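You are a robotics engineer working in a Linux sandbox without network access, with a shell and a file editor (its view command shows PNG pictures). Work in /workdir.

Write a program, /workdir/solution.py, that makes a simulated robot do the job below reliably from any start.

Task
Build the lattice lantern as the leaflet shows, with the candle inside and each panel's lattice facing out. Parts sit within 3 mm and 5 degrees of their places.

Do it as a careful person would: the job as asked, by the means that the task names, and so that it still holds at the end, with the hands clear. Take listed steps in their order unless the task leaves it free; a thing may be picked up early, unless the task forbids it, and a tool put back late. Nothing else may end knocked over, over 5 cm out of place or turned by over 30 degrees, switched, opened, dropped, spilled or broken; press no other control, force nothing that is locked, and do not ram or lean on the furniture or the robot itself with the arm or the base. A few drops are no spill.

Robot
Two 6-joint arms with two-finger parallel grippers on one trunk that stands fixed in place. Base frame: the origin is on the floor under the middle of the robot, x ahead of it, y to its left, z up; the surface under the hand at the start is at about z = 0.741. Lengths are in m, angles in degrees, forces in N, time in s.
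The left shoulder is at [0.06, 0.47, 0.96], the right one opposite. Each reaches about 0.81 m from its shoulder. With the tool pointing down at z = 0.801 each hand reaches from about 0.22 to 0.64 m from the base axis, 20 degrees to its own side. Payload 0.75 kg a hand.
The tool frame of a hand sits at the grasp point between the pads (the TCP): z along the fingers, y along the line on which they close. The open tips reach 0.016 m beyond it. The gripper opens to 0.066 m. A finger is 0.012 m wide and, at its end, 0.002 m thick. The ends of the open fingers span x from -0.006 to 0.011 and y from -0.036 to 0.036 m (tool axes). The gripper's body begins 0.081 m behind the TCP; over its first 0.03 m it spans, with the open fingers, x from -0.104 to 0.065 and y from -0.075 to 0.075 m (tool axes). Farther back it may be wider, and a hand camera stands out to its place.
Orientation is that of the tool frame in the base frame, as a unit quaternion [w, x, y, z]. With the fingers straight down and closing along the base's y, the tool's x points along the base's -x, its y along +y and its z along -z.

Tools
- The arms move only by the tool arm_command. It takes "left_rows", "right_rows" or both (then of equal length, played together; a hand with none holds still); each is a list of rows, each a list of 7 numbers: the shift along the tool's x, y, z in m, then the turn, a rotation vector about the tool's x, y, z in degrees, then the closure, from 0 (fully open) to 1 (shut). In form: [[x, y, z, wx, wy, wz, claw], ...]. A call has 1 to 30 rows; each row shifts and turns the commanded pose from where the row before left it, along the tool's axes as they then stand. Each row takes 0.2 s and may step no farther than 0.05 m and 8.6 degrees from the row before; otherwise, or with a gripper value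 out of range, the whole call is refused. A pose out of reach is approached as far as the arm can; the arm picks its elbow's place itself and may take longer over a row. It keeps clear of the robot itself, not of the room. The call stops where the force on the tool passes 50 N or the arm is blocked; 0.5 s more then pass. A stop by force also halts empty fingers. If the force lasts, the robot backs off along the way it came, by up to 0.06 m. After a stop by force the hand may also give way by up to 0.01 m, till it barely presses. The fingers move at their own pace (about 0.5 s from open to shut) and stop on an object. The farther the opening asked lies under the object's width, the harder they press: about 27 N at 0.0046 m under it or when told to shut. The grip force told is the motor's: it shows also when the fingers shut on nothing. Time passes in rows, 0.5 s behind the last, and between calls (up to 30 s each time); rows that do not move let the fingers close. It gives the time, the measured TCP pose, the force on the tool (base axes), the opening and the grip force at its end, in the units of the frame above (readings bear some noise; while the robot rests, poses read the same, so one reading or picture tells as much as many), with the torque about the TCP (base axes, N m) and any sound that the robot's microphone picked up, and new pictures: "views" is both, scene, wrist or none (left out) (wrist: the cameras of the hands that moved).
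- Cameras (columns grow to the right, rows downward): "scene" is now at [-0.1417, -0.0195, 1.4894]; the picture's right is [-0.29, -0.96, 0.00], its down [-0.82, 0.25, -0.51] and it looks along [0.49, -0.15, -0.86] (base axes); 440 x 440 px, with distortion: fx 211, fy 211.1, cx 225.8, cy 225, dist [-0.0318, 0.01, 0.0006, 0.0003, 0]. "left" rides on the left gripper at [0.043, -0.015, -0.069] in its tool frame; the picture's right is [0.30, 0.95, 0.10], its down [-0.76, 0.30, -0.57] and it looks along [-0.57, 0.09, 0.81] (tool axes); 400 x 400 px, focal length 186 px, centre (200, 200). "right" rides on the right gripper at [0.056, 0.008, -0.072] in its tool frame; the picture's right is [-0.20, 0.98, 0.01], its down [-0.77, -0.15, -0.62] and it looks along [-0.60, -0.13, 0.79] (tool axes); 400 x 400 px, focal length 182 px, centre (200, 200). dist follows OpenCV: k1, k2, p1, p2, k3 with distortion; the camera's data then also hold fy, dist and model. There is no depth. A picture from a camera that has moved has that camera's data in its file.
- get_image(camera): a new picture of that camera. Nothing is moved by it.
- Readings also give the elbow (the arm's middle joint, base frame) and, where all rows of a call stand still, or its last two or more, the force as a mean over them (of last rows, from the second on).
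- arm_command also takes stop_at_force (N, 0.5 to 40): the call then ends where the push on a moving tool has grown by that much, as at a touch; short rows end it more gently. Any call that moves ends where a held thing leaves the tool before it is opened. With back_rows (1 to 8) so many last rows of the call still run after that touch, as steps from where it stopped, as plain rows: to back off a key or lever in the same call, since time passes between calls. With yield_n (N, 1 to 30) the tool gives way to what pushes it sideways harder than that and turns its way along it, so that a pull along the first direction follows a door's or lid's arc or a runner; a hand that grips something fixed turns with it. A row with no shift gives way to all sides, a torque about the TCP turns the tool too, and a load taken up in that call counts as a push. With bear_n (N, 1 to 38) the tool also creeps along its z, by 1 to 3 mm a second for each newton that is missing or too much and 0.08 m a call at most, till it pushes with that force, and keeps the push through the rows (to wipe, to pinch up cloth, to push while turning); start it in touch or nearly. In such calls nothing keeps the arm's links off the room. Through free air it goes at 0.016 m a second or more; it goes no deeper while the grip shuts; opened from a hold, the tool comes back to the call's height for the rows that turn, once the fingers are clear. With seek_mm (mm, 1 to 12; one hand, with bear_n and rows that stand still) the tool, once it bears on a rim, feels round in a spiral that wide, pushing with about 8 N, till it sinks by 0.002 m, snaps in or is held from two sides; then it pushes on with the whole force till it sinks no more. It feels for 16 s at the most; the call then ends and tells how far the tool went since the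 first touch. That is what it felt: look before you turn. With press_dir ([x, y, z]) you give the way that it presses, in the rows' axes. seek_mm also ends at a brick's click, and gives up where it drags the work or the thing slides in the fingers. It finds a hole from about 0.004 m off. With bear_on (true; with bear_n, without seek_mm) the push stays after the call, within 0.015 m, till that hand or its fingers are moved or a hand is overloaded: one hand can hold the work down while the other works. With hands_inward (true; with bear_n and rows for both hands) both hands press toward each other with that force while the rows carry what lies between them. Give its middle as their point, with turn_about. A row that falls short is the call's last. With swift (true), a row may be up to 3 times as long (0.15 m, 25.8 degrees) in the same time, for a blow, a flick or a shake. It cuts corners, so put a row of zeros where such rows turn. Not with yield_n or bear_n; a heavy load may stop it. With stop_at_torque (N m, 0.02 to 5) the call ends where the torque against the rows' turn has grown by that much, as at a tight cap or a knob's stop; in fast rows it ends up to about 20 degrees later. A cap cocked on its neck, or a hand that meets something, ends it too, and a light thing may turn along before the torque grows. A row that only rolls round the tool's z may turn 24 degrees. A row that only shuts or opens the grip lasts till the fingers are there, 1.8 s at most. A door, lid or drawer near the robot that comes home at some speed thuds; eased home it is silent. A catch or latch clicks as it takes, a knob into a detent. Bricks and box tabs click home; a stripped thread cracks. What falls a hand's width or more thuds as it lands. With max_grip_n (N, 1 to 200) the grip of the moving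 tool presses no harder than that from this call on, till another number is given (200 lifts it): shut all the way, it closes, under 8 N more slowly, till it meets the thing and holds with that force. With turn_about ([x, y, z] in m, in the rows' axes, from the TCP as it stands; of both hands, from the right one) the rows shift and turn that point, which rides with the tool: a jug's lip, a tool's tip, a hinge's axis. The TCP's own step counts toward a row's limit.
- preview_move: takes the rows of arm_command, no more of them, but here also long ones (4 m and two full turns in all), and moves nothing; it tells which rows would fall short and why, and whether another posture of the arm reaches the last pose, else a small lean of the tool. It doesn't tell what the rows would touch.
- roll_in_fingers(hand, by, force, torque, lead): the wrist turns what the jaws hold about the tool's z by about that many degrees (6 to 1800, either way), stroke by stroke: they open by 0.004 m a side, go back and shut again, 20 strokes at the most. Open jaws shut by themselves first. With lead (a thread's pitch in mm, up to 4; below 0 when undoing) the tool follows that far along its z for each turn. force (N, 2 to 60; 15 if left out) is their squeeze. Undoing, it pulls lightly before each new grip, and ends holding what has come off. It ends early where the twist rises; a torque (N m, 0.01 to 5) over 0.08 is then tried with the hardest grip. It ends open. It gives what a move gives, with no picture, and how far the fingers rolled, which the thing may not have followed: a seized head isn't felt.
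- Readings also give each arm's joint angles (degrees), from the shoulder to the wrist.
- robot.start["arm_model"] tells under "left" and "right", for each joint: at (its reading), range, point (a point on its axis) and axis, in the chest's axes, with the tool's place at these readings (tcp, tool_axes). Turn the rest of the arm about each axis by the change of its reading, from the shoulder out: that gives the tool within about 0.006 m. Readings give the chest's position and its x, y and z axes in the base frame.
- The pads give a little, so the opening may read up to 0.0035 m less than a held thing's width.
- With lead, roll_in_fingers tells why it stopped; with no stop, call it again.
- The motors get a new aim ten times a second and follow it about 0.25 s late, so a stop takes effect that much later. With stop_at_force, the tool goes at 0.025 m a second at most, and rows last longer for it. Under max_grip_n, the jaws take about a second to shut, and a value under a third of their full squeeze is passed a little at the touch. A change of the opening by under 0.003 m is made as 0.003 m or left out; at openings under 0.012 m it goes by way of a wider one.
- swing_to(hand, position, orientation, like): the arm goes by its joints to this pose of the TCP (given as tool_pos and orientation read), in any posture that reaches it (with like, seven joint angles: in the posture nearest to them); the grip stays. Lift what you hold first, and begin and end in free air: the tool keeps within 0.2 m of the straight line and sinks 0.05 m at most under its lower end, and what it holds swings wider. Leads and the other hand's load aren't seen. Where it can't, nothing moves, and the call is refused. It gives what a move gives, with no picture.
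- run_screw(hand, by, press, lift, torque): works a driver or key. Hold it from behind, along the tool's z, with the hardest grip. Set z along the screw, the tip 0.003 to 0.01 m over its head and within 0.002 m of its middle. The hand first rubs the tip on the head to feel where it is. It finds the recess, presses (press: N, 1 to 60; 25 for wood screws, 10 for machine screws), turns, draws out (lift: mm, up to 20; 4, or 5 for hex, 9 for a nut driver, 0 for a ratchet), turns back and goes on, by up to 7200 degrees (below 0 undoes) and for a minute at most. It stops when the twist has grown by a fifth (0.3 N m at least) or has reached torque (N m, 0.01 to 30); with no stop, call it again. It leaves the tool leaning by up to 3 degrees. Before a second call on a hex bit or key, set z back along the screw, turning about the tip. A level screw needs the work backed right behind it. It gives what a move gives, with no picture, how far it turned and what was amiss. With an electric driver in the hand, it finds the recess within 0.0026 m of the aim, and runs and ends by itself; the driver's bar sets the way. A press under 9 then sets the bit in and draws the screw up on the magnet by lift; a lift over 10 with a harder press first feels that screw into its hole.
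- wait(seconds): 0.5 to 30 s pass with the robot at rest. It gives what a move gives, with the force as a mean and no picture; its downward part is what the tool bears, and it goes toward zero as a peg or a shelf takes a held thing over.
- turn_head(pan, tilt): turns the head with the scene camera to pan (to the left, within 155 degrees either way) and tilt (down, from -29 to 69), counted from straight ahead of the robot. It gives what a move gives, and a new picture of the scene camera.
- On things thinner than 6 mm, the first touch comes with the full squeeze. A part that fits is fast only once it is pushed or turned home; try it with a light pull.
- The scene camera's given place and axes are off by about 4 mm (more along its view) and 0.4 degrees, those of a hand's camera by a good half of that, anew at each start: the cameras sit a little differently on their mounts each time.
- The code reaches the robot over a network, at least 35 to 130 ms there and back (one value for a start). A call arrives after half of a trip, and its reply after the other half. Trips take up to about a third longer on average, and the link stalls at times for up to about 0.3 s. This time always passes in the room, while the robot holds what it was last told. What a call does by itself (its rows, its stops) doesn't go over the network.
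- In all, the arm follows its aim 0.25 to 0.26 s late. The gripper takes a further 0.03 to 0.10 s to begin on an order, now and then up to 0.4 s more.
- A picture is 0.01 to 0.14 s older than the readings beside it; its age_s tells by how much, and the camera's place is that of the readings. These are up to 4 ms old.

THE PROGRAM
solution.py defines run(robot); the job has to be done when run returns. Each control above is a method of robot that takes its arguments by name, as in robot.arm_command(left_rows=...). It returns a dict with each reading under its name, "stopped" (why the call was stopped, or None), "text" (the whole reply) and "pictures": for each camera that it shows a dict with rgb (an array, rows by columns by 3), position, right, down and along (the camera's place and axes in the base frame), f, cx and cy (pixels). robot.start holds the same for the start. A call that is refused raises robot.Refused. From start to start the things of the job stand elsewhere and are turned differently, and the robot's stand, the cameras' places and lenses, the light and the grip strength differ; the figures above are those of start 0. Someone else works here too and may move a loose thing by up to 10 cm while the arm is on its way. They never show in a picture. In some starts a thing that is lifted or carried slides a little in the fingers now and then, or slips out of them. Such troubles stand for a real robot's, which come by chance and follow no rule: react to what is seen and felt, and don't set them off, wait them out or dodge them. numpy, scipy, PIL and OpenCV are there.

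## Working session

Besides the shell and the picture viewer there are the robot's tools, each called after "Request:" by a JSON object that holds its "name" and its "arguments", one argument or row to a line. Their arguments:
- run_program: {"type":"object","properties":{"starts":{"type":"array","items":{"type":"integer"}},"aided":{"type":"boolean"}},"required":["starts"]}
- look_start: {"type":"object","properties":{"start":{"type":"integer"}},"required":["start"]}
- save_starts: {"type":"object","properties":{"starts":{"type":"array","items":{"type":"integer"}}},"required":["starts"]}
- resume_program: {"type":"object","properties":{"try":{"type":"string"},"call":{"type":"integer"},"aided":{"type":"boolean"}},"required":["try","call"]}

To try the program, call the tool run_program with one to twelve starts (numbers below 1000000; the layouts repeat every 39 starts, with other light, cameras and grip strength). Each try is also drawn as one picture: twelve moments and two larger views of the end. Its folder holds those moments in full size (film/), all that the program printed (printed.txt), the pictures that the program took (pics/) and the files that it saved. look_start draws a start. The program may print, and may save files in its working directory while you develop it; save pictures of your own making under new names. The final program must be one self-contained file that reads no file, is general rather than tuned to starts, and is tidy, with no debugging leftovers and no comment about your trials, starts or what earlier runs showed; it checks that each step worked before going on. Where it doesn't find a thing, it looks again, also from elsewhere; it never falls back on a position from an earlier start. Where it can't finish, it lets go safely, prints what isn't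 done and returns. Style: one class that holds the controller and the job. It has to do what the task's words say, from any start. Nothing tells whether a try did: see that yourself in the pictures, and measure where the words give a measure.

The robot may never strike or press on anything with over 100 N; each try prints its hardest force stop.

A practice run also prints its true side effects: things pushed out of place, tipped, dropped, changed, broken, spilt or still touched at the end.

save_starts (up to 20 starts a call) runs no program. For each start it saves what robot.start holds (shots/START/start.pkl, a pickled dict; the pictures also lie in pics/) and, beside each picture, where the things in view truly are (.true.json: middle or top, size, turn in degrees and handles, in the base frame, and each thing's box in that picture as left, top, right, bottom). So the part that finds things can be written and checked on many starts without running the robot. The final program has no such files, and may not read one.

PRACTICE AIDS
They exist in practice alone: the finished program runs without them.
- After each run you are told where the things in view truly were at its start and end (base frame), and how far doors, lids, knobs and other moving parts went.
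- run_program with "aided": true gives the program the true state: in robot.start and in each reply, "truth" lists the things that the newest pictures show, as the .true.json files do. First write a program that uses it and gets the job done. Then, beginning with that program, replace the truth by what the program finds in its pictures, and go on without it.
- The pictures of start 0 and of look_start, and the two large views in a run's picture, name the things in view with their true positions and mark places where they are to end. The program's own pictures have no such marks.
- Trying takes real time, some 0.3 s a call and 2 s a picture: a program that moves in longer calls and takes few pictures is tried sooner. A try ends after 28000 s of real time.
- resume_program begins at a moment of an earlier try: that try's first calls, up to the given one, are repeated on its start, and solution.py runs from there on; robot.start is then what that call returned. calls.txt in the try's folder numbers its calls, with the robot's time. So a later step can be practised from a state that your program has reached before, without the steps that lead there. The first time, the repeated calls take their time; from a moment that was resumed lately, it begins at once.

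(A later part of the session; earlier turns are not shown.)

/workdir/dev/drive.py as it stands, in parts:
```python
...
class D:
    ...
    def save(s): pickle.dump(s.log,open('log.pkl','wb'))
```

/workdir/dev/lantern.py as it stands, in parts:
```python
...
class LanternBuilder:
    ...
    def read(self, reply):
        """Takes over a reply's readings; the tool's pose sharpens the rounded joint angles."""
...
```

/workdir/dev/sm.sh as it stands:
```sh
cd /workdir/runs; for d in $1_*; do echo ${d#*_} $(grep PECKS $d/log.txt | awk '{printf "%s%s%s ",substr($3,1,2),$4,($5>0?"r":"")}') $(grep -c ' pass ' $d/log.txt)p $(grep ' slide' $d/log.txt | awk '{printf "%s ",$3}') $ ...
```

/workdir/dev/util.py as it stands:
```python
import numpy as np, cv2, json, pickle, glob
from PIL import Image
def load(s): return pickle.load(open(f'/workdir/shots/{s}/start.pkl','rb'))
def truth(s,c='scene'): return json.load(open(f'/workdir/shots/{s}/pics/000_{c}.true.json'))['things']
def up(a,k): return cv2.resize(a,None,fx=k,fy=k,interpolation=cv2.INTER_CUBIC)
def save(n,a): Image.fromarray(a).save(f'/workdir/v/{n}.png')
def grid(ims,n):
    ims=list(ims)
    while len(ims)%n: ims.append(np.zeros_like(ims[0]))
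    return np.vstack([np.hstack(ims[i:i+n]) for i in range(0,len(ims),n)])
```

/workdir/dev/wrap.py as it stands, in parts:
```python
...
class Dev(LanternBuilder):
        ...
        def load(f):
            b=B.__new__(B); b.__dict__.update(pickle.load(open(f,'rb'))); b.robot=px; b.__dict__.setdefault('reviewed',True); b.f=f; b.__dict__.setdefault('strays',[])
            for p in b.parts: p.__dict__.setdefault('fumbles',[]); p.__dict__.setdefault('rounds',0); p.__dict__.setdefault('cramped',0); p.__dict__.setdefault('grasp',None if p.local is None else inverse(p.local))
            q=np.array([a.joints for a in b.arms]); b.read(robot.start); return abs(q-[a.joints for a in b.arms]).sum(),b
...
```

Request:
{"name": "run_program", "arguments": {
  "starts": [63,66,67,68,69,70,71,72,73,74,75,76]
}}

```text
start 63: the program ran to its end; ended at 1515 s after 678 calls; force stops 0; side effects: none; picture: runs/035_start63/film.png
truly, at the start (base frame, m): lantern base middle [0.437, -0.008, 0.759], turned -64.0 degrees; grooved post middle [0.489, 0.2, 0.83], turned -169.0 degrees; grooved post middle [0.558, 0.199, 0.83], turned -1.0 degrees; grooved post middle [0.488, 0.131, 0.83], turned 1.0 degrees; grooved post middle [0.557, 0.13, 0.83], turned 12.0 degrees; lattice panel middle [0.4, -0.202, 0.812], turned 66.0 degrees; lattice panel middle [0.451, -0.224, 0.812], turned -114.0 degrees; lattice panel middle [0.501, -0.247, 0.812], turned 66.0 degrees; lattice panel middle [0.551, -0.269, 0.812], turned 66.0 degrees; battery candle middle [0.574, -0.093, 0.767], turned 38.0 degrees; top rail middle [0.333, -0.425, 0.755], turned 171.0 degrees; top rail middle [0.27, -0.077, 0.755], turned 86.0 degrees; dark handle bar middle [0.316,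 0.184, 0.759], turned -73.0 degrees; post holder middle [0.523, 0.165, 0.762], turned -91.0 degrees; panel holder middle [0.476, -0.236, 0.762], turned -114.0 degrees; leaflet middle [0.732, -0.036, 0.876], turned -90.0 degrees
truly, at the end (base frame, m): lantern base middle [0.367, -0.019, 0.759], turned -80.0 degrees; grooved post middle [0.427, -0.061, 0.824], turned 99.0 degrees; grooved post middle [0.308, 0.023, 0.824], turned -81.0 degrees; grooved post middle [0.409, 0.04, 0.824], turned -171.0 degrees; grooved post middle [0.325, -0.078, 0.824], turned 10.0 degrees; lattice panel middle [0.316, -0.028, 0.824], turned -80.0 degrees; lattice panel middle [0.376, -0.07, 0.824], turned 10.0 degrees; lattice panel middle [0.418, -0.011, 0.824], turned 100.0 degrees; battery candle middle [0.368, -0.018, 0.784], turned -3.0 degrees; top rail middle [0.376, -0.069, 0.885], turned -171.0 degrees; top rail middle [0.359, 0.031, 0.885], turned 9.0 degrees; dark handle bar middle [0.367, -0.019, 0.893], turned 100.0 degrees; candleholder middle [0.461, -0.523, 0.773], turned -38.0 degrees; candleholder middle [0.356, -0.574, 0.773], turned -57.0 degrees; panel holder middle [0.475, -0.235, 0.762], turned -114.0 degrees; display tray left ear middle [0.43, -0.638, 0.75], turned to -0.0 degrees (shut 90.0, open 0.0)
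truly, parts that move: display tray left ear turns from 90 (shut) to 0 (open) degrees: -0 at the start, -0 to -0 on the way, -0 at the end
fitted 12

start 66: the program ran to its end; ended at 1616 s after 721 calls; force stops 0; side effects: none; picture: runs/035_start66/film.png
truly, at the start (base frame, m): lantern base middle [0.485, -0.07, 0.749], turned 35.0 degrees; grooved post middle [0.534, 0.223, 0.827], turned -11.0 degrees; grooved post middle [0.606, 0.201, 0.827], turned 159.0 degrees; grooved post middle [0.511, 0.151, 0.827], turned 163.0 degrees; grooved post middle [0.583, 0.129, 0.827], turned 176.0 degrees; lattice panel middle [0.322, -0.225, 0.807], turned 83.0 degrees; lattice panel middle [0.382, -0.232, 0.807], turned 83.0 degrees; lattice panel middle [0.442, -0.239, 0.807], turned 83.0 degrees; lattice panel middle [0.502, -0.246, 0.807], turned 83.0 degrees; battery candle middle [0.323, 0.018, 0.758], turned 89.0 degrees; top rail middle [0.334, 0.262, 0.745], turned 101.0 degrees; top rail middle [0.409, -0.347, 0.745], turned 1.0 degrees; dark handle bar middle [0.426, 0.139, 0.749], turned -106.0 degrees; panel holder middle [0.412, -0.236, 0.753], turned -97.0 degrees; post holder middle [0.558, 0.176, 0.753], turned -107.0 degrees; candleholder middle [0.394, -0.539, 0.762], turned -82.0 degrees
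truly, at the end (base frame, m): lantern base middle [0.366, -0.032, 0.749], turned 6.0 degrees; grooved post middle [0.315, -0.093, 0.821], turned 6.0 degrees; grooved post middle [0.304, 0.018, 0.821], turned -85.0 degrees; grooved post middle [0.427, -0.083, 0.821], turned 96.0 degrees; lattice panel middle [0.36, 0.024, 0.82], turned -174.0 degrees; lattice panel middle [0.31, -0.038, 0.82], turned -84.0 degrees; lattice panel middle [0.422, -0.027, 0.82], turned 96.0 degrees; lattice panel middle [0.371, -0.088, 0.82], turned 5.0 degrees; battery candle middle [0.366, -0.031, 0.776], turned -51.0 degrees; top rail middle [0.36, 0.024, 0.887], turned 6.0 degrees; top rail middle [0.371, -0.088, 0.887], turned -174.0 degrees; dark handle bar middle [0.366, -0.032, 0.896], turned -84.0 degrees; candleholder middle [0.394, -0.539, 0.762], turned -82.0 degrees; candleholder middle [0.274, -0.572, 0.766], turned 8.0 degrees; panel holder middle [0.412, -0.236, 0.753], turned -97.0 degrees; display tray left wall middle [0.328, -0.687, 0.739], turned to -0.0 degrees (shut 90.0, open 0.0)
truly, parts that move: display tray left wall turns from 90 (shut) to 0 (open) degrees: -0 at the start, -0 to -0 on the way, -0 at the end
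fitted 12

start 67: the program ran to its end; ended at 1489 s after 653 calls; force stops 0; side effects: none; picture: runs/035_start67/film.png
truly, at the start (base frame, m): lantern base middle [0.534, 0.166, 0.749], turned -62.0 degrees; grooved post middle [0.48, 0.381, 0.825], turned -141.0 degrees; grooved post middle [0.526, 0.439, 0.825], turned 155.0 degrees; grooved post middle [0.538, 0.335, 0.825], turned -41.0 degrees; grooved post middle [0.583, 0.393, 0.825], turned 39.0 degrees; lattice panel middle [0.415, -0.042, 0.805], turned 98.0 degrees; lattice panel middle [0.473, -0.034, 0.805], turned 98.0 degrees; lattice panel middle [0.531, -0.026, 0.805], turned 98.0 degrees; lattice panel middle [0.59, -0.018, 0.805], turned 98.0 degrees; battery candle middle [0.327, 0.185, 0.757], turned -148.0 degrees; top rail middle [0.322, 0.458, 0.745], turned -35.0 degrees; top rail middle [0.385, 0.293, 0.745], turned 80.0 degrees; dark handle bar middle [0.501, -0.235, 0.749], turned -36.0 degrees; panel holder middle [0.502, -0.03, 0.752], turned -82.0 degrees; post holder middle [0.532, 0.387, 0.752], turned -38.0 degrees; candleholder middle [0.3, -0.424, 0.766], turned -94.0 degrees
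truly, at the end (base frame, m): lantern base middle [0.373, 0.105, 0.749], turned -78.0 degrees; grooved post middle [0.331, 0.041, 0.818], turned 12.0 degrees; grooved post middle [0.308, 0.147, 0.818], turned -78.0 degrees; grooved post middle [0.438, 0.063, 0.818], turned 102.0 degrees; grooved post middle [0.415, 0.17, 0.818], turned -168.0 degrees; lattice panel middle [0.319, 0.094, 0.818], turned -78.0 degrees; lattice panel middle [0.362, 0.159, 0.818], turned -168.0 degrees; lattice panel middle [0.426, 0.117, 0.818], turned 102.0 degrees; lattice panel middle [0.385, 0.052, 0.818], turned 12.0 degrees; top rail middle [0.32, 0.094, 0.883], turned 102.0 degrees; top rail middle [0.426, 0.117, 0.883], turned 102.0 degrees; dark handle bar middle [0.373, 0.105, 0.892], turned 12.0 degrees; candleholder middle [0.3, -0.424, 0.766], turned -94.0 degrees; candleholder middle [0.499, -0.456, 0.76], turned -151.0 degrees; display tray left wall middle [0.367, -0.536, 0.739], turned to -0.0 degrees (shut 90.0, open 0.0); post holder middle [0.527, 0.391, 0.752], turned -42.0 degrees
truly, parts that move: display tray left wall turns from 90 (shut) to 0 (open) degrees: -0 at the start, -0 to -0 on the way, -0 at the end
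fitted 12

start 68: the program ran to its end; ended at 1344 s after 598 calls; force stops 0; side effects: none; picture: runs/035_start68/film.png
truly, at the start (base frame, m): lantern base middle [0.481, -0.011, 0.742], turned 172.0 degrees; grooved post middle [0.49, 0.286, 0.816], turned 102.0 degrees; grooved post middle [0.561, 0.291, 0.816], turned -89.0 degrees; grooved post middle [0.495, 0.215, 0.816], turned 171.0 degrees; grooved post middle [0.566, 0.22, 0.816], turned -4.0 degrees; lattice panel middle [0.364, -0.166, 0.797], turned 53.0 degrees; lattice panel middle [0.41, -0.2, 0.797], turned 53.0 degrees; lattice panel middle [0.456, -0.235, 0.797], turned 53.0 degrees; lattice panel middle [0.501, -0.269, 0.797], turned 53.0 degrees; battery candle middle [0.309, -0.02, 0.75], turned 69.0 degrees; top rail middle [0.324, 0.228, 0.738], turned 96.0 degrees; top rail middle [0.341, -0.392, 0.738], turned -10.0 degrees; dark handle bar middle [0.407, 0.23, 0.742], turned 93.0 degrees; panel holder middle [0.433, -0.218, 0.745], turned -127.0 degrees; post holder middle [0.528, 0.253, 0.745], turned -86.0 degrees
truly, at the end (base frame, m): lantern base middle [0.351, 0.007, 0.742], turned -175.0 degrees; grooved post middle [0.293, 0.055, 0.809], turned -85.0 degrees; grooved post middle [0.399, 0.064, 0.809], turned -175.0 degrees; grooved post middle [0.409, -0.042, 0.809], turned 95.0 degrees; grooved post middle [0.303, -0.051, 0.809], turned 5.0 degrees; lattice panel middle [0.298, 0.001, 0.809], turned -85.0 degrees; lattice panel middle [0.404, 0.011, 0.809], turned 95.0 degrees; lattice panel middle [0.346, 0.06, 0.809], turned -175.0 degrees; battery candle middle [0.351, 0.006, 0.767], turned 35.0 degrees; top rail middle [0.346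, 0.059, 0.873], turned -175.0 degrees; top rail middle [0.356, -0.047, 0.873], turned 5.0 degrees; dark handle bar middle [0.351, 0.006, 0.881], turned 95.0 degrees; candleholder middle [0.492, -0.462, 0.76], turned -105.0 degrees; candleholder middle [0.32, -0.589, 0.755], turned -82.0 degrees; panel holder middle [0.433, -0.217, 0.745], turned -127.0 degrees; post holder middle [0.525, 0.256, 0.745], turned -87.0 degrees
fitted 12

start 69: the program ran to its end; ended at 1617 s after 689 calls; force stops 0; side effects: none; picture: runs/035_start69/film.png
truly, at the start (base frame, m): lantern base middle [0.585, -0.039, 0.759], turned -174.0 degrees; grooved post middle [0.446, 0.23, 0.837], turned 111.0 degrees; grooved post middle [0.518, 0.253, 0.837], turned 29.0 degrees; grooved post middle [0.468, 0.158, 0.837], turned -163.0 degrees; grooved post middle [0.541, 0.18, 0.837], turned -163.0 degrees; lattice panel middle [0.408, -0.271, 0.817], turned 69.0 degrees; lattice panel middle [0.465, -0.293, 0.817], turned 69.0 degrees; lattice panel middle [0.521, -0.314, 0.817], turned 69.0 degrees; lattice panel middle [0.578, -0.336, 0.817], turned 69.0 degrees; battery candle middle [0.312, -0.159, 0.767], turned -46.0 degrees; top rail middle [0.394, 0.119, 0.754], turned 106.0 degrees; top rail middle [0.41, -0.064, 0.754], turned -129.0 degrees; dark handle bar middle [0.587, -0.211, 0.759], turned 173.0 degrees; post holder middle [0.493, 0.205, 0.762], turned -73.0 degrees; panel holder middle [0.493, -0.304, 0.762], turned -111.0 degrees
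truly, at the end (base frame, m): lantern base middle [0.398, -0.074, 0.759], turned -171.0 degrees; grooved post middle [0.351, -0.138, 0.83], turned 9.0 degrees; grooved post middle [0.334, -0.027, 0.83], turned -81.0 degrees; grooved post middle [0.462, -0.121, 0.83], turned 99.0 degrees; grooved post middle [0.445, -0.01, 0.83], turned -171.0 degrees; lattice panel middle [0.453, -0.065, 0.83], turned 99.0 degrees; lattice panel middle [0.389, -0.018, 0.83], turned -171.0 degrees; lattice panel middle [0.407, -0.129, 0.83], turned 9.0 degrees; lattice panel middle [0.342, -0.082, 0.83], turned -81.0 degrees; top rail middle [0.342, -0.083, 0.897], turned 99.0 degrees; top rail middle [0.453, -0.065, 0.897], turned 99.0 degrees; dark handle bar middle [0.398, -0.074, 0.906], turned -171.0 degrees; panel holder middle [0.493, -0.304, 0.762], turned -111.0 degrees; candleholder middle [0.303, -0.614, 0.772], turned -111.0 degrees; candleholder middle [0.449, -0.66, 0.772], turned -126.0 degrees; post holder middle [0.493, 0.206, 0.762], turned -73.0 degrees
132 Trouble: base 1 is not where it was
fitted 12

start 70: the program ran to its end; ended at 1475 s after 654 calls; force stops 0; side effects: none; picture: runs/035_start70/film.png
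truly, at the start (base frame, m): lantern base middle [0.414, -0.075, 0.754], turned 81.0 degrees; grooved post middle [0.453, 0.21, 0.826], turned 97.0 degrees; grooved post middle [0.523, 0.205, 0.826], turned 99.0 degrees; grooved post middle [0.448, 0.139, 0.826], turned 176.0 degrees; grooved post middle [0.519, 0.134, 0.826], turned -17.0 degrees; lattice panel middle [0.332, -0.253, 0.808], turned 85.0 degrees; lattice panel middle [0.388, -0.258, 0.808], turned 85.0 degrees; lattice panel middle [0.445, -0.262, 0.808], turned 85.0 degrees; lattice panel middle [0.501, -0.267, 0.808], turned -94.0 degrees; battery candle middle [0.582, -0.024, 0.762], turned 68.0 degrees; top rail middle [0.333, 0.248, 0.75], turned -61.0 degrees; top rail middle [0.353, 0.043, 0.75], turned -6.0 degrees; dark handle bar middle [0.575, -0.174, 0.754], turned 73.0 degrees; panel holder middle [0.416, -0.26, 0.757], turned -95.0 degrees
truly, at the end (base frame, m): lantern base middle [0.333, -0.073, 0.754], turned 81.0 degrees; grooved post middle [0.289, -0.014, 0.82], turned -99.0 degrees; grooved post middle [0.377, -0.133, 0.82], turned 81.0 degrees; grooved post middle [0.393, -0.029, 0.82], turned 171.0 degrees; grooved post middle [0.274, -0.117, 0.82], turned -8.0 degrees; lattice panel middle [0.34, -0.021, 0.82], turned 172.0 degrees; lattice panel middle [0.385, -0.081, 0.82], turned 82.0 degrees; lattice panel middle [0.282, -0.065, 0.82], turned -99.0 degrees; lattice panel middle [0.325, -0.125, 0.82], turned -8.0 degrees; top rail middle [0.281, -0.065, 0.883], turned 81.0 degrees; top rail middle [0.385, -0.081, 0.883], turned 81.0 degrees; dark handle bar middle [0.333, -0.073, 0.891], turned 171.0 degrees; panel holder middle [0.416, -0.26, 0.757], turned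 -95.0 degrees; candleholder middle [0.262, -0.595, 0.772], turned -45.0 degrees; candleholder middle [0.472, -0.604, 0.764], turned -144.0 degrees; post holder middle [0.486, 0.172, 0.757], turned -94.0 degrees
543 Trouble: the left arm was stopped: stopped in row 7 (left hand): the held thing left the tool; the commanded pose is now the measured one
543 Trouble: rail 2 has slipped
fitted 12

start 71: the program ran to its end; ended at 1535 s after 675 calls; force stops 0; side effects: none; picture: runs/035_start71/film.png
truly, at the start (base frame, m): lantern base middle [0.484, -0.098, 0.75], turned -96.0 degrees; grooved post middle [0.519, 0.184, 0.822], turned -124.0 degrees; grooved post middle [0.582, 0.153, 0.822], turned 51.0 degrees; grooved post middle [0.488, 0.121, 0.822], turned 154.0 degrees; grooved post middle [0.551, 0.09, 0.822], turned -103.0 degrees; lattice panel middle [0.35, -0.265, 0.803], turned 85.0 degrees; lattice panel middle [0.407, -0.27, 0.803], turned 85.0 degrees; lattice panel middle [0.463, -0.274, 0.803], turned -95.0 degrees; lattice panel middle [0.519, -0.279, 0.803], turned 85.0 degrees; battery candle middle [0.274, -0.149, 0.758], turned 158.0 degrees; top rail middle [0.356, 0.071, 0.746], turned 26.0 degrees; top rail middle [0.272, -0.464, 0.746], turned 48.0 degrees; dark handle bar middle [0.353, 0.223, 0.75], turned -78.0 degrees; panel holder middle [0.435, -0.272, 0.753], turned -95.0 degrees; post holder middle [0.535, 0.137, 0.753], turned -116.0 degrees; leaflet middle [0.733, 0.015, 0.87], turned -95.0 degrees
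truly, at the end (base frame, m): lantern base middle [0.367, -0.055, 0.75], turned -69.0 degrees; grooved post middle [0.434, -0.085, 0.816], turned 111.0 degrees; grooved post middle [0.336, -0.123, 0.816], turned 21.0 degrees; grooved post middle [0.299, -0.025, 0.816], turned -69.0 degrees; grooved post middle [0.397, 0.012, 0.816], turned -159.0 degrees; lattice panel middle [0.348, -0.007, 0.815], turned -159.0 degrees; lattice panel middle [0.416, -0.037, 0.815], turned 111.0 degrees; lattice panel middle [0.385, -0.104, 0.815], turned 21.0 degrees; lattice panel middle [0.318, -0.074, 0.815], turned -69.0 degrees; top rail middle [0.416, -0.037, 0.878], turned 111.0 degrees; top rail middle [0.318, -0.074, 0.878], turned -69.0 degrees; dark handle bar middle [0.366, -0.055, 0.886], turned -159.0 degrees; panel holder middle [0.433, -0.272, 0.753], turned -95.0 degrees; candleholder middle [0.403, -0.605, 0.765], turned -159.0 degrees; candleholder middle [0.291, -0.604, 0.762], turned -80.0 degrees
truly, parts that move: display tray left ear turns from 90 (shut) to 0 (open) degrees: -0 at the start, -0 to -0 on the way, -0 at the end; display tray inner wall turns from 90 (shut) to 0 (open) degrees: -0 at the start, -0 to -0 on the way, -0 at the end
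469 Trouble: the left arm was stopped: stopped in row 8 (left hand): the held thing left the tool; the commanded pose is now the measured one
469 Trouble: rail 1 has slipped
508 Trouble: the right arm was stopped: stopped in row 11 (right hand): the held thing left the tool; the commanded pose is now the measured one
508 Trouble: rail 2 has slipped
fitted 12

start 72: the program ran to its end; ended at 1404 s after 601 calls; force stops 0; side effects: none; picture: runs/035_start72/film.png
truly, at the start (base frame, m): lantern base middle [0.369, -0.072, 0.753], turned 80.0 degrees; grooved post middle [0.531, 0.189, 0.825], turned 170.0 degrees; grooved post middle [0.601, 0.193, 0.825], turned 3.0 degrees; grooved post middle [0.535, 0.118, 0.825], turned 86.0 degrees; grooved post middle [0.605, 0.122, 0.825], turned -179.0 degrees; lattice panel middle [0.354, -0.221, 0.807], turned 78.0 degrees; lattice panel middle [0.409, -0.233, 0.807], turned 78.0 degrees; lattice panel middle [0.465, -0.245, 0.807], turned 78.0 degrees; lattice panel middle [0.52, -0.257, 0.807], turned 78.0 degrees; battery candle middle [0.52, -0.015, 0.761], turned -175.0 degrees; top rail middle [0.402, -0.352, 0.749], turned -33.0 degrees; top rail middle [0.447, 0.301, 0.749], turned 156.0 degrees; dark handle bar middle [0.417, 0.099, 0.753], turned 90.0 degrees; panel holder middle [0.437, -0.239, 0.756], turned -102.0 degrees; candleholder middle [0.346, -0.533, 0.764], turned -92.0 degrees
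truly, at the end (base frame, m): lantern base middle [0.371, -0.077, 0.753], turned 79.0 degrees; grooved post middle [0.413, -0.138, 0.819], turned 79.0 degrees; grooved post middle [0.329, -0.015, 0.819], turned -101.0 degrees; grooved post middle [0.31, -0.118, 0.819], turned -11.0 degrees; grooved post middle [0.432, -0.035, 0.819], turned 169.0 degrees; lattice panel middle [0.381, -0.025, 0.819], turned 169.0 degrees; lattice panel middle [0.423, -0.086, 0.819], turned 79.0 degrees; lattice panel middle [0.32, -0.067, 0.819], turned -101.0 degrees; lattice panel middle [0.361, -0.129, 0.819], turned -11.0 degrees; battery candle middle [0.372, -0.077, 0.778], turned 101.0 degrees; top rail middle [0.423, -0.087, 0.882], turned -101.0 degrees; top rail middle [0.32, -0.067, 0.882], turned -101.0 degrees; dark handle bar middle [0.371, -0.077, 0.89], turned 169.0 degrees; candleholder middle [0.346, -0.533, 0.764], turned -92.0 degrees; candleholder middle [0.416, -0.601, 0.764], turned -104.0 degrees; panel holder middle [0.437, -0.239, 0.756], turned -102.0 degrees
fitted 12

start 73: the program ran to its end; ended at 1395 s after 616 calls; force stops 0; side effects: none; picture: runs/035_start73/film.png
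truly, at the start (base frame, m): lantern base middle [0.521, 0.007, 0.746], turned 170.0 degrees; grooved post middle [0.536, 0.237, 0.819], turned -171.0 degrees; grooved post middle [0.607, 0.233, 0.819], turned -107.0 degrees; grooved post middle [0.532, 0.166, 0.819], turned 177.0 degrees; grooved post middle [0.603, 0.162, 0.819], turned -8.0 degrees; lattice panel middle [0.309, -0.166, 0.801], turned 87.0 degrees; lattice panel middle [0.366, -0.169, 0.801], turned 87.0 degrees; lattice panel middle [0.422, -0.172, 0.801], turned 87.0 degrees; lattice panel middle [0.479, -0.175, 0.801], turned -93.0 degrees; battery candle middle [0.37, 0.18, 0.754], turned 17.0 degrees; top rail middle [0.37, 0.04, 0.742], turned 38.0 degrees; top rail middle [0.478, -0.348, 0.742], turned -133.0 degrees; dark handle bar middle [0.386, 0.332, 0.746], turned -31.0 degrees; panel holder middle [0.394, -0.171, 0.749], turned -93.0 degrees; post holder middle [0.57, 0.199, 0.749], turned -93.0 degrees
truly, at the end (base frame, m): lantern base middle [0.34, -0.009, 0.746], turned -176.0 degrees; grooved post middle [0.283, 0.04, 0.813], turned -86.0 degrees; grooved post middle [0.389, 0.048, 0.813], turned -176.0 degrees; grooved post middle [0.396, -0.057, 0.813], turned 94.0 degrees; grooved post middle [0.291, -0.065, 0.813], turned 4.0 degrees; lattice panel middle [0.335, 0.044, 0.813], turned -176.0 degrees; lattice panel middle [0.392, -0.005, 0.813], turned 94.0 degrees; lattice panel middle [0.287, -0.013, 0.813], turned -86.0 degrees; lattice panel middle [0.343, -0.061, 0.813], turned 4.0 degrees; battery candle middle [0.34, -0.008, 0.772], turned 57.0 degrees; top rail middle [0.336, 0.044, 0.876], turned 4.0 degrees; top rail middle [0.344, -0.062, 0.876], turned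 4.0 degrees; dark handle bar middle [0.34, -0.009, 0.884], turned 95.0 degrees; candleholder middle [0.352, -0.467, 0.757], turned -111.0 degrees; candleholder middle [0.463, -0.478, 0.763], turned -2.0 degrees; display tray left ear middle [0.465, -0.607, 0.736], turned to -0.0 degrees (shut 90.0, open 0.0)
truly, parts that move: display tray left ear turns from 90 (shut) to 0 (open) degrees: -0 at the start, -0 to -0 on the way, -0 at the end
fitted 12

start 74: the program ran to its end; ended at 1323 s after 624 calls; force stops 0; side effects: none; picture: runs/035_start74/film.png
truly, at the start (base frame, m): lantern base middle [0.366, 0.009, 0.755], turned -179.0 degrees; grooved post middle [0.568, 0.237, 0.823], turned -176.0 degrees; grooved post middle [0.634, 0.243, 0.823], turned -92.0 degrees; grooved post middle [0.574, 0.171, 0.823], turned -71.0 degrees; grooved post middle [0.64, 0.177, 0.823], turned -161.0 degrees; lattice panel middle [0.387, -0.16, 0.805], turned 83.0 degrees; lattice panel middle [0.439, -0.166, 0.805], turned 83.0 degrees; lattice panel middle [0.492, -0.172, 0.805], turned 83.0 degrees; lattice panel middle [0.544, -0.178, 0.805], turned 84.0 degrees; battery candle middle [0.544, 0.1, 0.762], turned -129.0 degrees; top rail middle [0.461, 0.333, 0.751], turned 20.0 degrees; top rail middle [0.399, -0.31, 0.751], turned 27.0 degrees; dark handle bar middle [0.365, 0.187, 0.755], turned 104.0 degrees; post holder middle [0.604, 0.207, 0.758], turned -85.0 degrees; panel holder middle [0.465, -0.169, 0.758], turned -97.0 degrees
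truly, at the end (base frame, m): lantern base middle [0.365, 0.011, 0.755], turned 179.0 degrees; grooved post middle [0.317, 0.06, 0.817], turned -91.0 degrees; grooved post middle [0.415, 0.059, 0.817], turned 179.0 degrees; grooved post middle [0.316, -0.038, 0.817], turned -1.0 degrees; grooved post middle [0.414, -0.039, 0.817], turned 89.0 degrees; lattice panel middle [0.365, 0.06, 0.817], turned 180.0 degrees; lattice panel middle [0.316, 0.012, 0.817], turned -91.0 degrees; lattice panel middle [0.365, -0.038, 0.817], turned 0.0 degrees; lattice panel middle [0.415, 0.011, 0.817], turned 89.0 degrees; battery candle middle [0.366, 0.011, 0.778], turned -120.0 degrees; top rail middle [0.316, 0.011, 0.876], turned -91.0 degrees; top rail middle [0.414, 0.01, 0.876], turned -91.0 degrees; dark handle bar middle [0.365, 0.011, 0.883], turned 180.0 degrees; candleholder middle [0.367, -0.597, 0.767], turned -113.0 degrees; candleholder middle [0.487, -0.566, 0.767], turned -143.0 degrees; display tray left wall middle [0.408, -0.657, 0.746], turned to -0.0 degrees (shut 90.0, open 0.0)
truly, parts that move: display tray left wall turns from 90 (shut) to 0 (open) degrees: -0 at the start, -0 to -0 on the way, -0 at the end
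fitted 12

start 75: the program ran to its end; ended at 1513 s after 664 calls; force stops 0; side effects: none; picture: runs/035_start75/film.png
truly, at the start (base frame, m): lantern base middle [0.555, -0.02, 0.748], turned -145.0 degrees; grooved post middle [0.488, 0.232, 0.817], turned 142.0 degrees; grooved post middle [0.532, 0.282, 0.817], turned 48.0 degrees; grooved post middle [0.537, 0.188, 0.817], turned -132.0 degrees; grooved post middle [0.582, 0.237, 0.817], turned 53.0 degrees; lattice panel middle [0.288, -0.173, 0.799], turned 72.0 degrees; lattice panel middle [0.339, -0.189, 0.799], turned 72.0 degrees; lattice panel middle [0.39, -0.205, 0.799], turned 72.0 degrees; lattice panel middle [0.441, -0.221, 0.799], turned 72.0 degrees; battery candle middle [0.386, -0.06, 0.756], turned 140.0 degrees; top rail middle [0.421, -0.425, 0.744], turned -86.0 degrees; top rail middle [0.396, 0.224, 0.744], turned -113.0 degrees; dark handle bar middle [0.36, 0.081, 0.748], turned 31.0 degrees; panel holder middle [0.365, -0.197, 0.751], turned -108.0 degrees; post holder middle [0.535, 0.235, 0.751], turned -42.0 degrees
truly, at the end (base frame, m): lantern base middle [0.397, -0.018, 0.748], turned -160.0 degrees; grooved post middle [0.427, 0.046, 0.811], turned -161.0 degrees; grooved post middle [0.334, 0.012, 0.811], turned -71.0 degrees; grooved post middle [0.461, -0.048, 0.811], turned 110.0 degrees; grooved post middle [0.367, -0.081, 0.811], turned 20.0 degrees; lattice panel middle [0.38, 0.029, 0.811], turned -161.0 degrees; lattice panel middle [0.414, -0.064, 0.811], turned 20.0 degrees; lattice panel middle [0.35, -0.035, 0.811], turned -70.0 degrees; lattice panel middle [0.444, -0.002, 0.811], turned 110.0 degrees; top rail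 middle [0.414, -0.065, 0.87], turned 20.0 degrees; top rail middle [0.38, 0.029, 0.87], turned -160.0 degrees; dark handle bar middle [0.397, -0.018, 0.878], turned 110.0 degrees; candleholder middle [0.481, -0.528, 0.764], turned -45.0 degrees; candleholder middle [0.332, -0.613, 0.761], turned -80.0 degrees; panel holder middle [0.364, -0.197, 0.751], turned -107.0 degrees; post holder middle [0.533, 0.236, 0.751], turned -43.0 degrees
truly, parts that move: display tray left ear turns from 90 (shut) to 0 (open) degrees: -0 at the start, -0 to -0 on the way, -0 at the end
fitted 12

start 76: the program ran to its end; ended at 1380 s after 615 calls; force stops 0; side effects: none; picture: runs/035_start76/film.png
truly, at the start (base frame, m): lantern base middle [0.509, 0.007, 0.751], turned 151.0 degrees; grooved post middle [0.501, 0.258, 0.829], turned 7.0 degrees; grooved post middle [0.576, 0.25, 0.829], turned 161.0 degrees; grooved post middle [0.492, 0.183, 0.829], turned -175.0 degrees; grooved post middle [0.567, 0.175, 0.829], turned -20.0 degrees; lattice panel middle [0.386, -0.218, 0.809], turned 99.0 degrees; lattice panel middle [0.445, -0.208, 0.809], turned 99.0 degrees; lattice panel middle [0.505, -0.199, 0.809], turned 99.0 degrees; lattice panel middle [0.565, -0.189, 0.809], turned 99.0 degrees; battery candle middle [0.294, -0.15, 0.76], turned 16.0 degrees; top rail middle [0.646, 0.156, 0.747], turned -77.0 degrees; top rail middle [0.403, -0.375, 0.747], turned 9.0 degrees; dark handle bar middle [0.36, 0.196, 0.751], turned 130.0 degrees; panel holder middle [0.475, -0.203, 0.754], turned -81.0 degrees; post holder middle [0.534, 0.217, 0.754], turned -96.0 degrees; candleholder middle [0.396, -0.504, 0.763], turned -65.0 degrees
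truly, at the end (base frame, m): lantern base middle [0.348, -0.013, 0.751], turned -180.0 degrees; grooved post middle [0.292, -0.07, 0.822], turned 0.0 degrees; grooved post middle [0.404, 0.043, 0.822], turned -180.0 degrees; grooved post middle [0.404, -0.069, 0.822], turned 90.0 degrees; grooved post middle [0.292, 0.042, 0.822], turned -90.0 degrees; lattice panel middle [0.348, 0.043, 0.822], turned -180.0 degrees; lattice panel middle [0.292, -0.014, 0.822], turned -90.0 degrees; lattice panel middle [0.348, -0.069, 0.822], turned 0.0 degrees; lattice panel middle [0.404, -0.013, 0.822], turned 90.0 degrees; battery candle middle [0.349, -0.013, 0.778], turned 1.0 degrees; top rail middle [0.347, 0.043, 0.889], turned 0.0 degrees; top rail middle [0.348, -0.069, 0.889], turned -180.0 degrees; dark handle bar middle [0.348, -0.013, 0.897], turned 90.0 degrees; candleholder middle [0.396, -0.504, 0.763], turned -65.0 degrees; candleholder middle [0.506, -0.516, 0.766], turned -100.0 degrees; display tray left ear middle [0.417, -0.63, 0.741], turned to -0.0 degrees (shut 90.0, open 0.0)
truly, parts that move: display tray left ear turns from 90 (shut) to 0 (open) degrees: -0 at the start, -0 to -0 on the way, -0 at the end
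534 Trouble: rail 2 sat askew in the fingers
fitted 12
```

```bash
cd /workdir/dev; sh sm.sh 035; ls ../shots | wc -l; ls ../shots/3 ../shots/3/pics; python - <<'E'
import json,glob
f=glob.glob('/workdir/shots/3/pics/*scene*.true.json')[0]
for x in json.load(open(f)) if isinstance(json.load(open(f)),list) else json.load(open(f)).items(): print(str(x)[:260])
E
```

```text
start63 ca1 po1 po1 po1r po1 pa2 pa8 pa2 pa2 ra1 ra2r ha1r 0p base base 678 END fitted 12 cpu 72
start66 ca1 po2r po1r po1 po1r pa2 pa2 pa6 pa2 ra2r ra1 ha1 0p base base base 721 END fitted 12 cpu 88
start67 ca1 po1 po1 po1 po1 pa2 pa2 pa2 pa2 ra1 ra1 ha1r 1p base base 653 END fitted 12 cpu 78
start68 ca1 po1 po1r po1r po1 pa4 pa2 pa2 pa2 ra1 ra1 ha1r 0p base base 598 END fitted 12 cpu 69
start69 ca1r po1r po1 po1 po1 pa2 pa2 pa2 pa4 ra1 ra1 ha1r 0p base base base base 689 END fitted 12 cpu 87
start70 ca1 po1r po1 po1 po1 pa2 pa2 pa2 pa2 ra1 ra1r ha1 0p base 654 END fitted 12 cpu 78
start71 ca1 po1 po1 po1 po1 pa2 pa2 pa2 pa2 ra1r ra1 ha1r 1p base 675 END fitted 12 cpu 104
start72 ca1 po3r po2r po1r po1r pa2 pa2 pa2 pa2 ra1 ra1 ha1 0p 601 END fitted 12 cpu 63
start73 ca1 po1 po1r po1 po1r pa2 pa2 pa2 pa2 ra1 ra1 ha1r 0p base base 616 END fitted 12 cpu 73
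start74 ca1 po1 po1 po1 po1 pa2 pa2 pa4 pa4 ra1 ra1 ha1r 0p 624 END fitted 12 cpu 65
start75 ca2r po1 po1r po1 po1 pa4 pa2 pa2 pa4 ra1 ra1 ha1r 0p base base 664 END fitted 12 cpu 73
start76 ca1 po1 po1 po1r po1 pa2 pa2 pa2 pa2 ra1 ra1 ha1r 0p base 615 END fitted 12 cpu 67
39
../shots/3:
pics
start.pkl

../shots/3/pics:
000_left.json
000_left.png
000_left.true.json
000_right.json
000_right.png
000_right.true.json
000_scene.json
000_scene.png
000_scene.true.json
('time_s', 0.0)
('things', [{'name': 'lantern base', 'centre': [0.438, -0.021, 0.756], 'size': [0.148, 0.148, 0.022], 'yaw': 116.0, 'tilt': 0, 'foot_top_z': [0.745, 0.767], 'box': [180, 149, 233, 194]}, {'name': 'grooved post', 'centre': [0.423, 0.297, 0.828], 'size': [0.02, 
```

View /workdir/runs/035_start71/film.png

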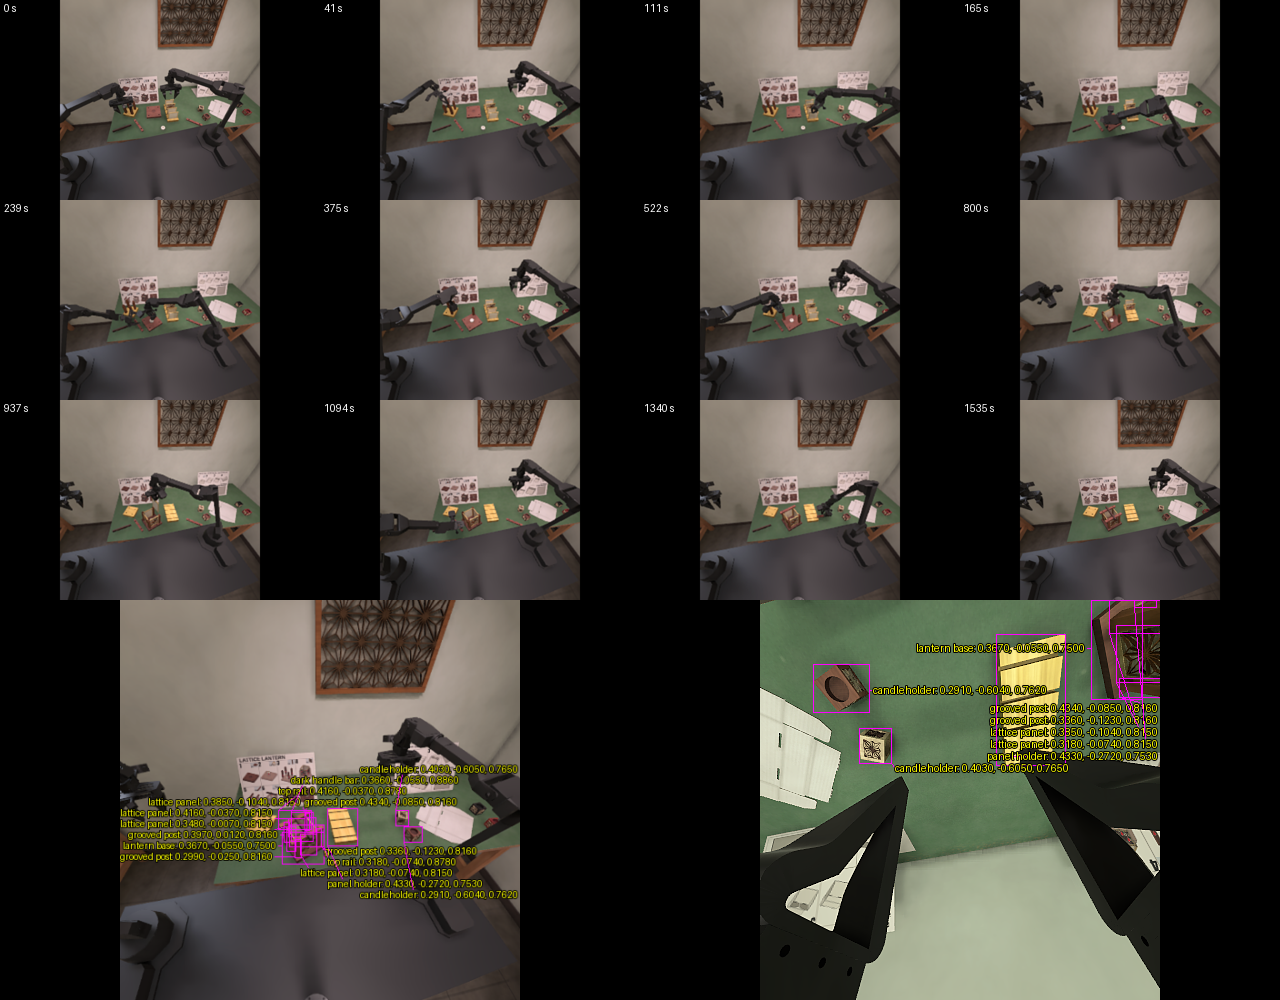

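```bash
cd /workdir/dev; cat > z3.py <<'E'
from rl import *
ims=[]
for d in sorted(glob.glob('/workdir/runs/03[125]_start*')):
    f=sorted(glob.glob(d+'/pics/*scene*.png'),key=lambda f:int(os.path.basename(f).split('_')[0]))
    f=[x for x in f if int(os.path.basename(x).split('_')[0])>0][0]
    im=np.array(Image.open(f).convert('RGB'))[135:225,100:230]
    im=cv2.resize(im,None,fx=2,fy=2,interpolation=cv2.INTER_CUBIC); cv2.putText(im,d.split('start')[1],(2,12),0,.45,(255,255,0)); ims.append(im)
save('a',grid(ims,6))
E
python z3.py
```

```text
(no output)
```

View /workdir/v/a.png

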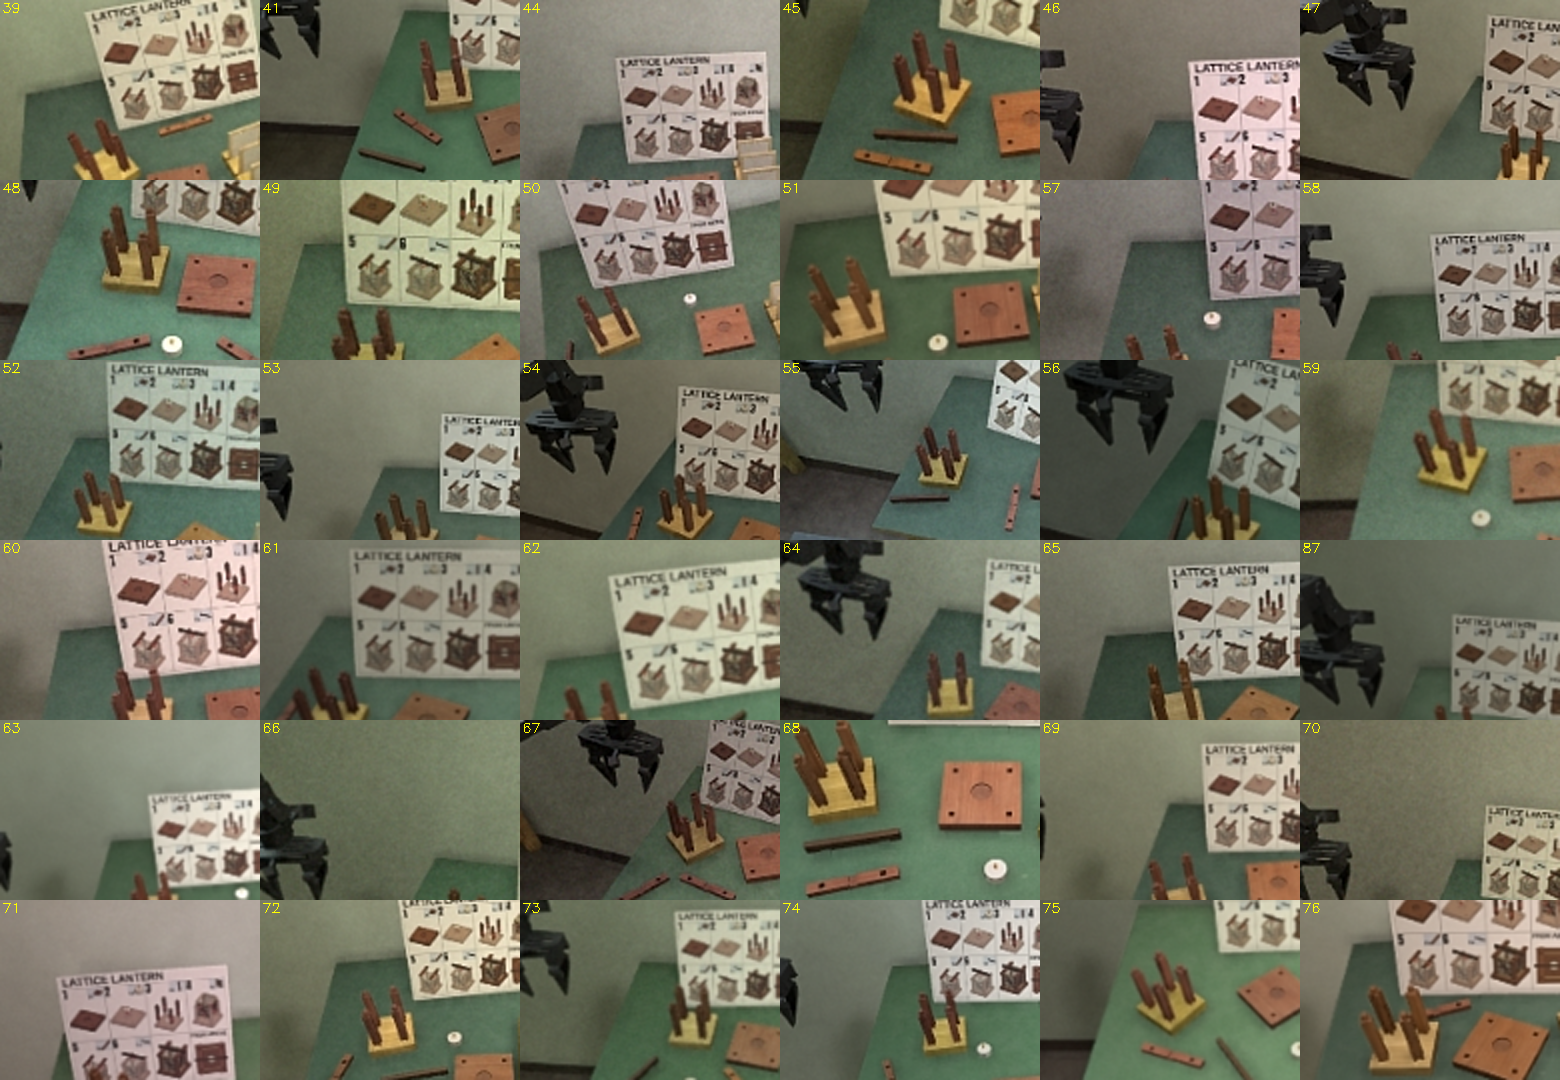

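```bash
cd /workdir/dev; cat > lint.py <<'E'
import ast,re,collections
src=open('/workdir/dev/lantern.py').read(); t=ast.parse(src)
loads=collections.Counter(n.id for n in ast.walk(t) if isinstance(n,ast.Name) and isinstance(n.ctx,ast.Load))
attrs=collections.Counter(n.attr for n in ast.walk(t) if isinstance(n,ast.Attribute) and isinstance(n.ctx,ast.Load))
for n in t.body:
    if isinstance(n,(ast.Import,ast.ImportFrom)):
        for a in n.names:
            if not loads[a.asname or a.name]: print('import',a.name)
    if isinstance(n,ast.Assign):
        for m in ast.walk(n.targets[0]):
            if isinstance(m,ast.Name) and not loads[m.id]: print('const',m.id)
for f in ast.walk(t):
    if isinstance(f,ast.FunctionDef):
        if not loads[f.name] and not attrs[f.name]: print('func',f.name)
        L={n.id for n in ast.walk(f) if isinstance(n,ast.Name) and isinstance(n.ctx,ast.Load)}
        S={n.id for n in ast.walk(f) if isinstance(n,ast.Name) and isinstance(n.ctx,ast.Store)}|{a.arg for a in f.args.args}
        for x in S-L-{'_'}: print('local',f.name,x)
        if f.end_lineno-f.lineno>42: print('long',f.name,f.end_lineno-f.lineno)
    if isinstance(f,ast.Call) and getattr(f.func,'id','')=='Record':
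        for k in f.keywords:
            if not attrs[k.arg]: print('field',k.arg)
    if isinstance(f,ast.Attribute) and isinstance(f.ctx,ast.Store) and not attrs[f.attr]: print('attr',f.attr)
import builtins
defined={n.id for n in ast.walk(t) if isinstance(n,ast.Name) and isinstance(n.ctx,ast.Store)}|{n.name for n in ast.walk(t) if isinstance(n,(ast.FunctionDef,ast.ClassDef))}|{n.arg for n in ast.walk(t) if isinstance(n,ast.arg)}|{a.asname or a.name for n in t.body if isinstance(n,(ast.Import,ast.ImportFrom)) for a in n.names}|set(dir(builtins))
print('undefined',set(loads)-defined)
L=src.split('\n'); print(len(L),'lines;',sum(len(l)>120 for l in L),'over 120; max',max(map(len,L)))
E
python lint.py; awk 'length>120{print FILENAME":"FNR": "$0}' ../src/*.py | cut -c8-
```

```text
func run
func __init__
local tool self
local solve self
local is_read self
local shape self
local fit_edges self
long detect 47
local arm_boxes self
local parked self
local attempt self
undefined {'trouble'}
1980 lines; 15 over 120; max 126
a_head.py:350:     side, index, yaws, tilts = combinations(np.arange(len(LIKENESSES[kind]) if all_round else 1), np.arange(len(way.spots)),
a_head.py:361:     """The grasp nearest to a tool pose that a part gets by sliding between pads that give so much, in mm and degrees."""
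b_see.py:431:         """Poses in which a fallen part may lie or lean near a place, bred to match the pictures; the best comes first."""
b_see.py:448:                 total += (edge_match(soft, views, edges) + 0.02) * lookup(likeness, project(soft, apply(views, core))).mean(1)
b_see.py:454:         poses = (shift(*random.normal(place[:2], 0.085, (count, 2)).T, 1) @ turn(Z, random.uniform(-np.pi, np.pi, count))
c_move.py:148:         headings, tilts, rolls, factors = combinations(np.arange(0, 360, 20) * DEG, np.array([15, 32, 48, 62, 76]) * DEG,
c_move.py:150:         eyes = shift(*target) @ turn(Z, headings) @ turn(Y, tilts) @ DOWN @ turn(Z, rolls) @ shift(z=-distance * factors)
c_move.py:152:         costs = 0.3 * strain(joints) + 4 * np.log(factors) + (tilts / DEG - 42) ** 2 / 900 + 0.1 * length(joints - arm.joints)
c_move.py:244:                     gap = np.minimum(*(self.clearance(arm, stage[index, possible], hand, obstacles) for stage in joints[:2]))
c_move.py:245:                     cost[index, possible] += np.where(gap > least, np.interp(gap / MM, [-5, 1, 6], [20, 1.7, 0]), np.inf)
c_move.py:294:             if part.kind != "candle" and not givers and (stages[0] + at_goals).min() > held.min() + at_goals.min() + PASSING:
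c_move.py:305:                 legs.append((self.arms[hand], tools[grasp], MEETINGS[meetings[(given, grasp) if hand else (grasp, given)]]))
d_job.py:73:             self.aim_camera(arm, place + box_points(box(120, 120, 30, 31), 0.06), 0.22, pictures, keep_out=self.low_air())
d_job.py:287:         costs = (strain(joints).max(0) + 0.2 * length(joints[0] - arm.joints) + 5 * length(places[:, :2, 3] - HANDY_PLACE)
d_job.py:515:         """Measures the parts to choose from next; where there is trouble, loose ones and those in a stand take turns."""
```

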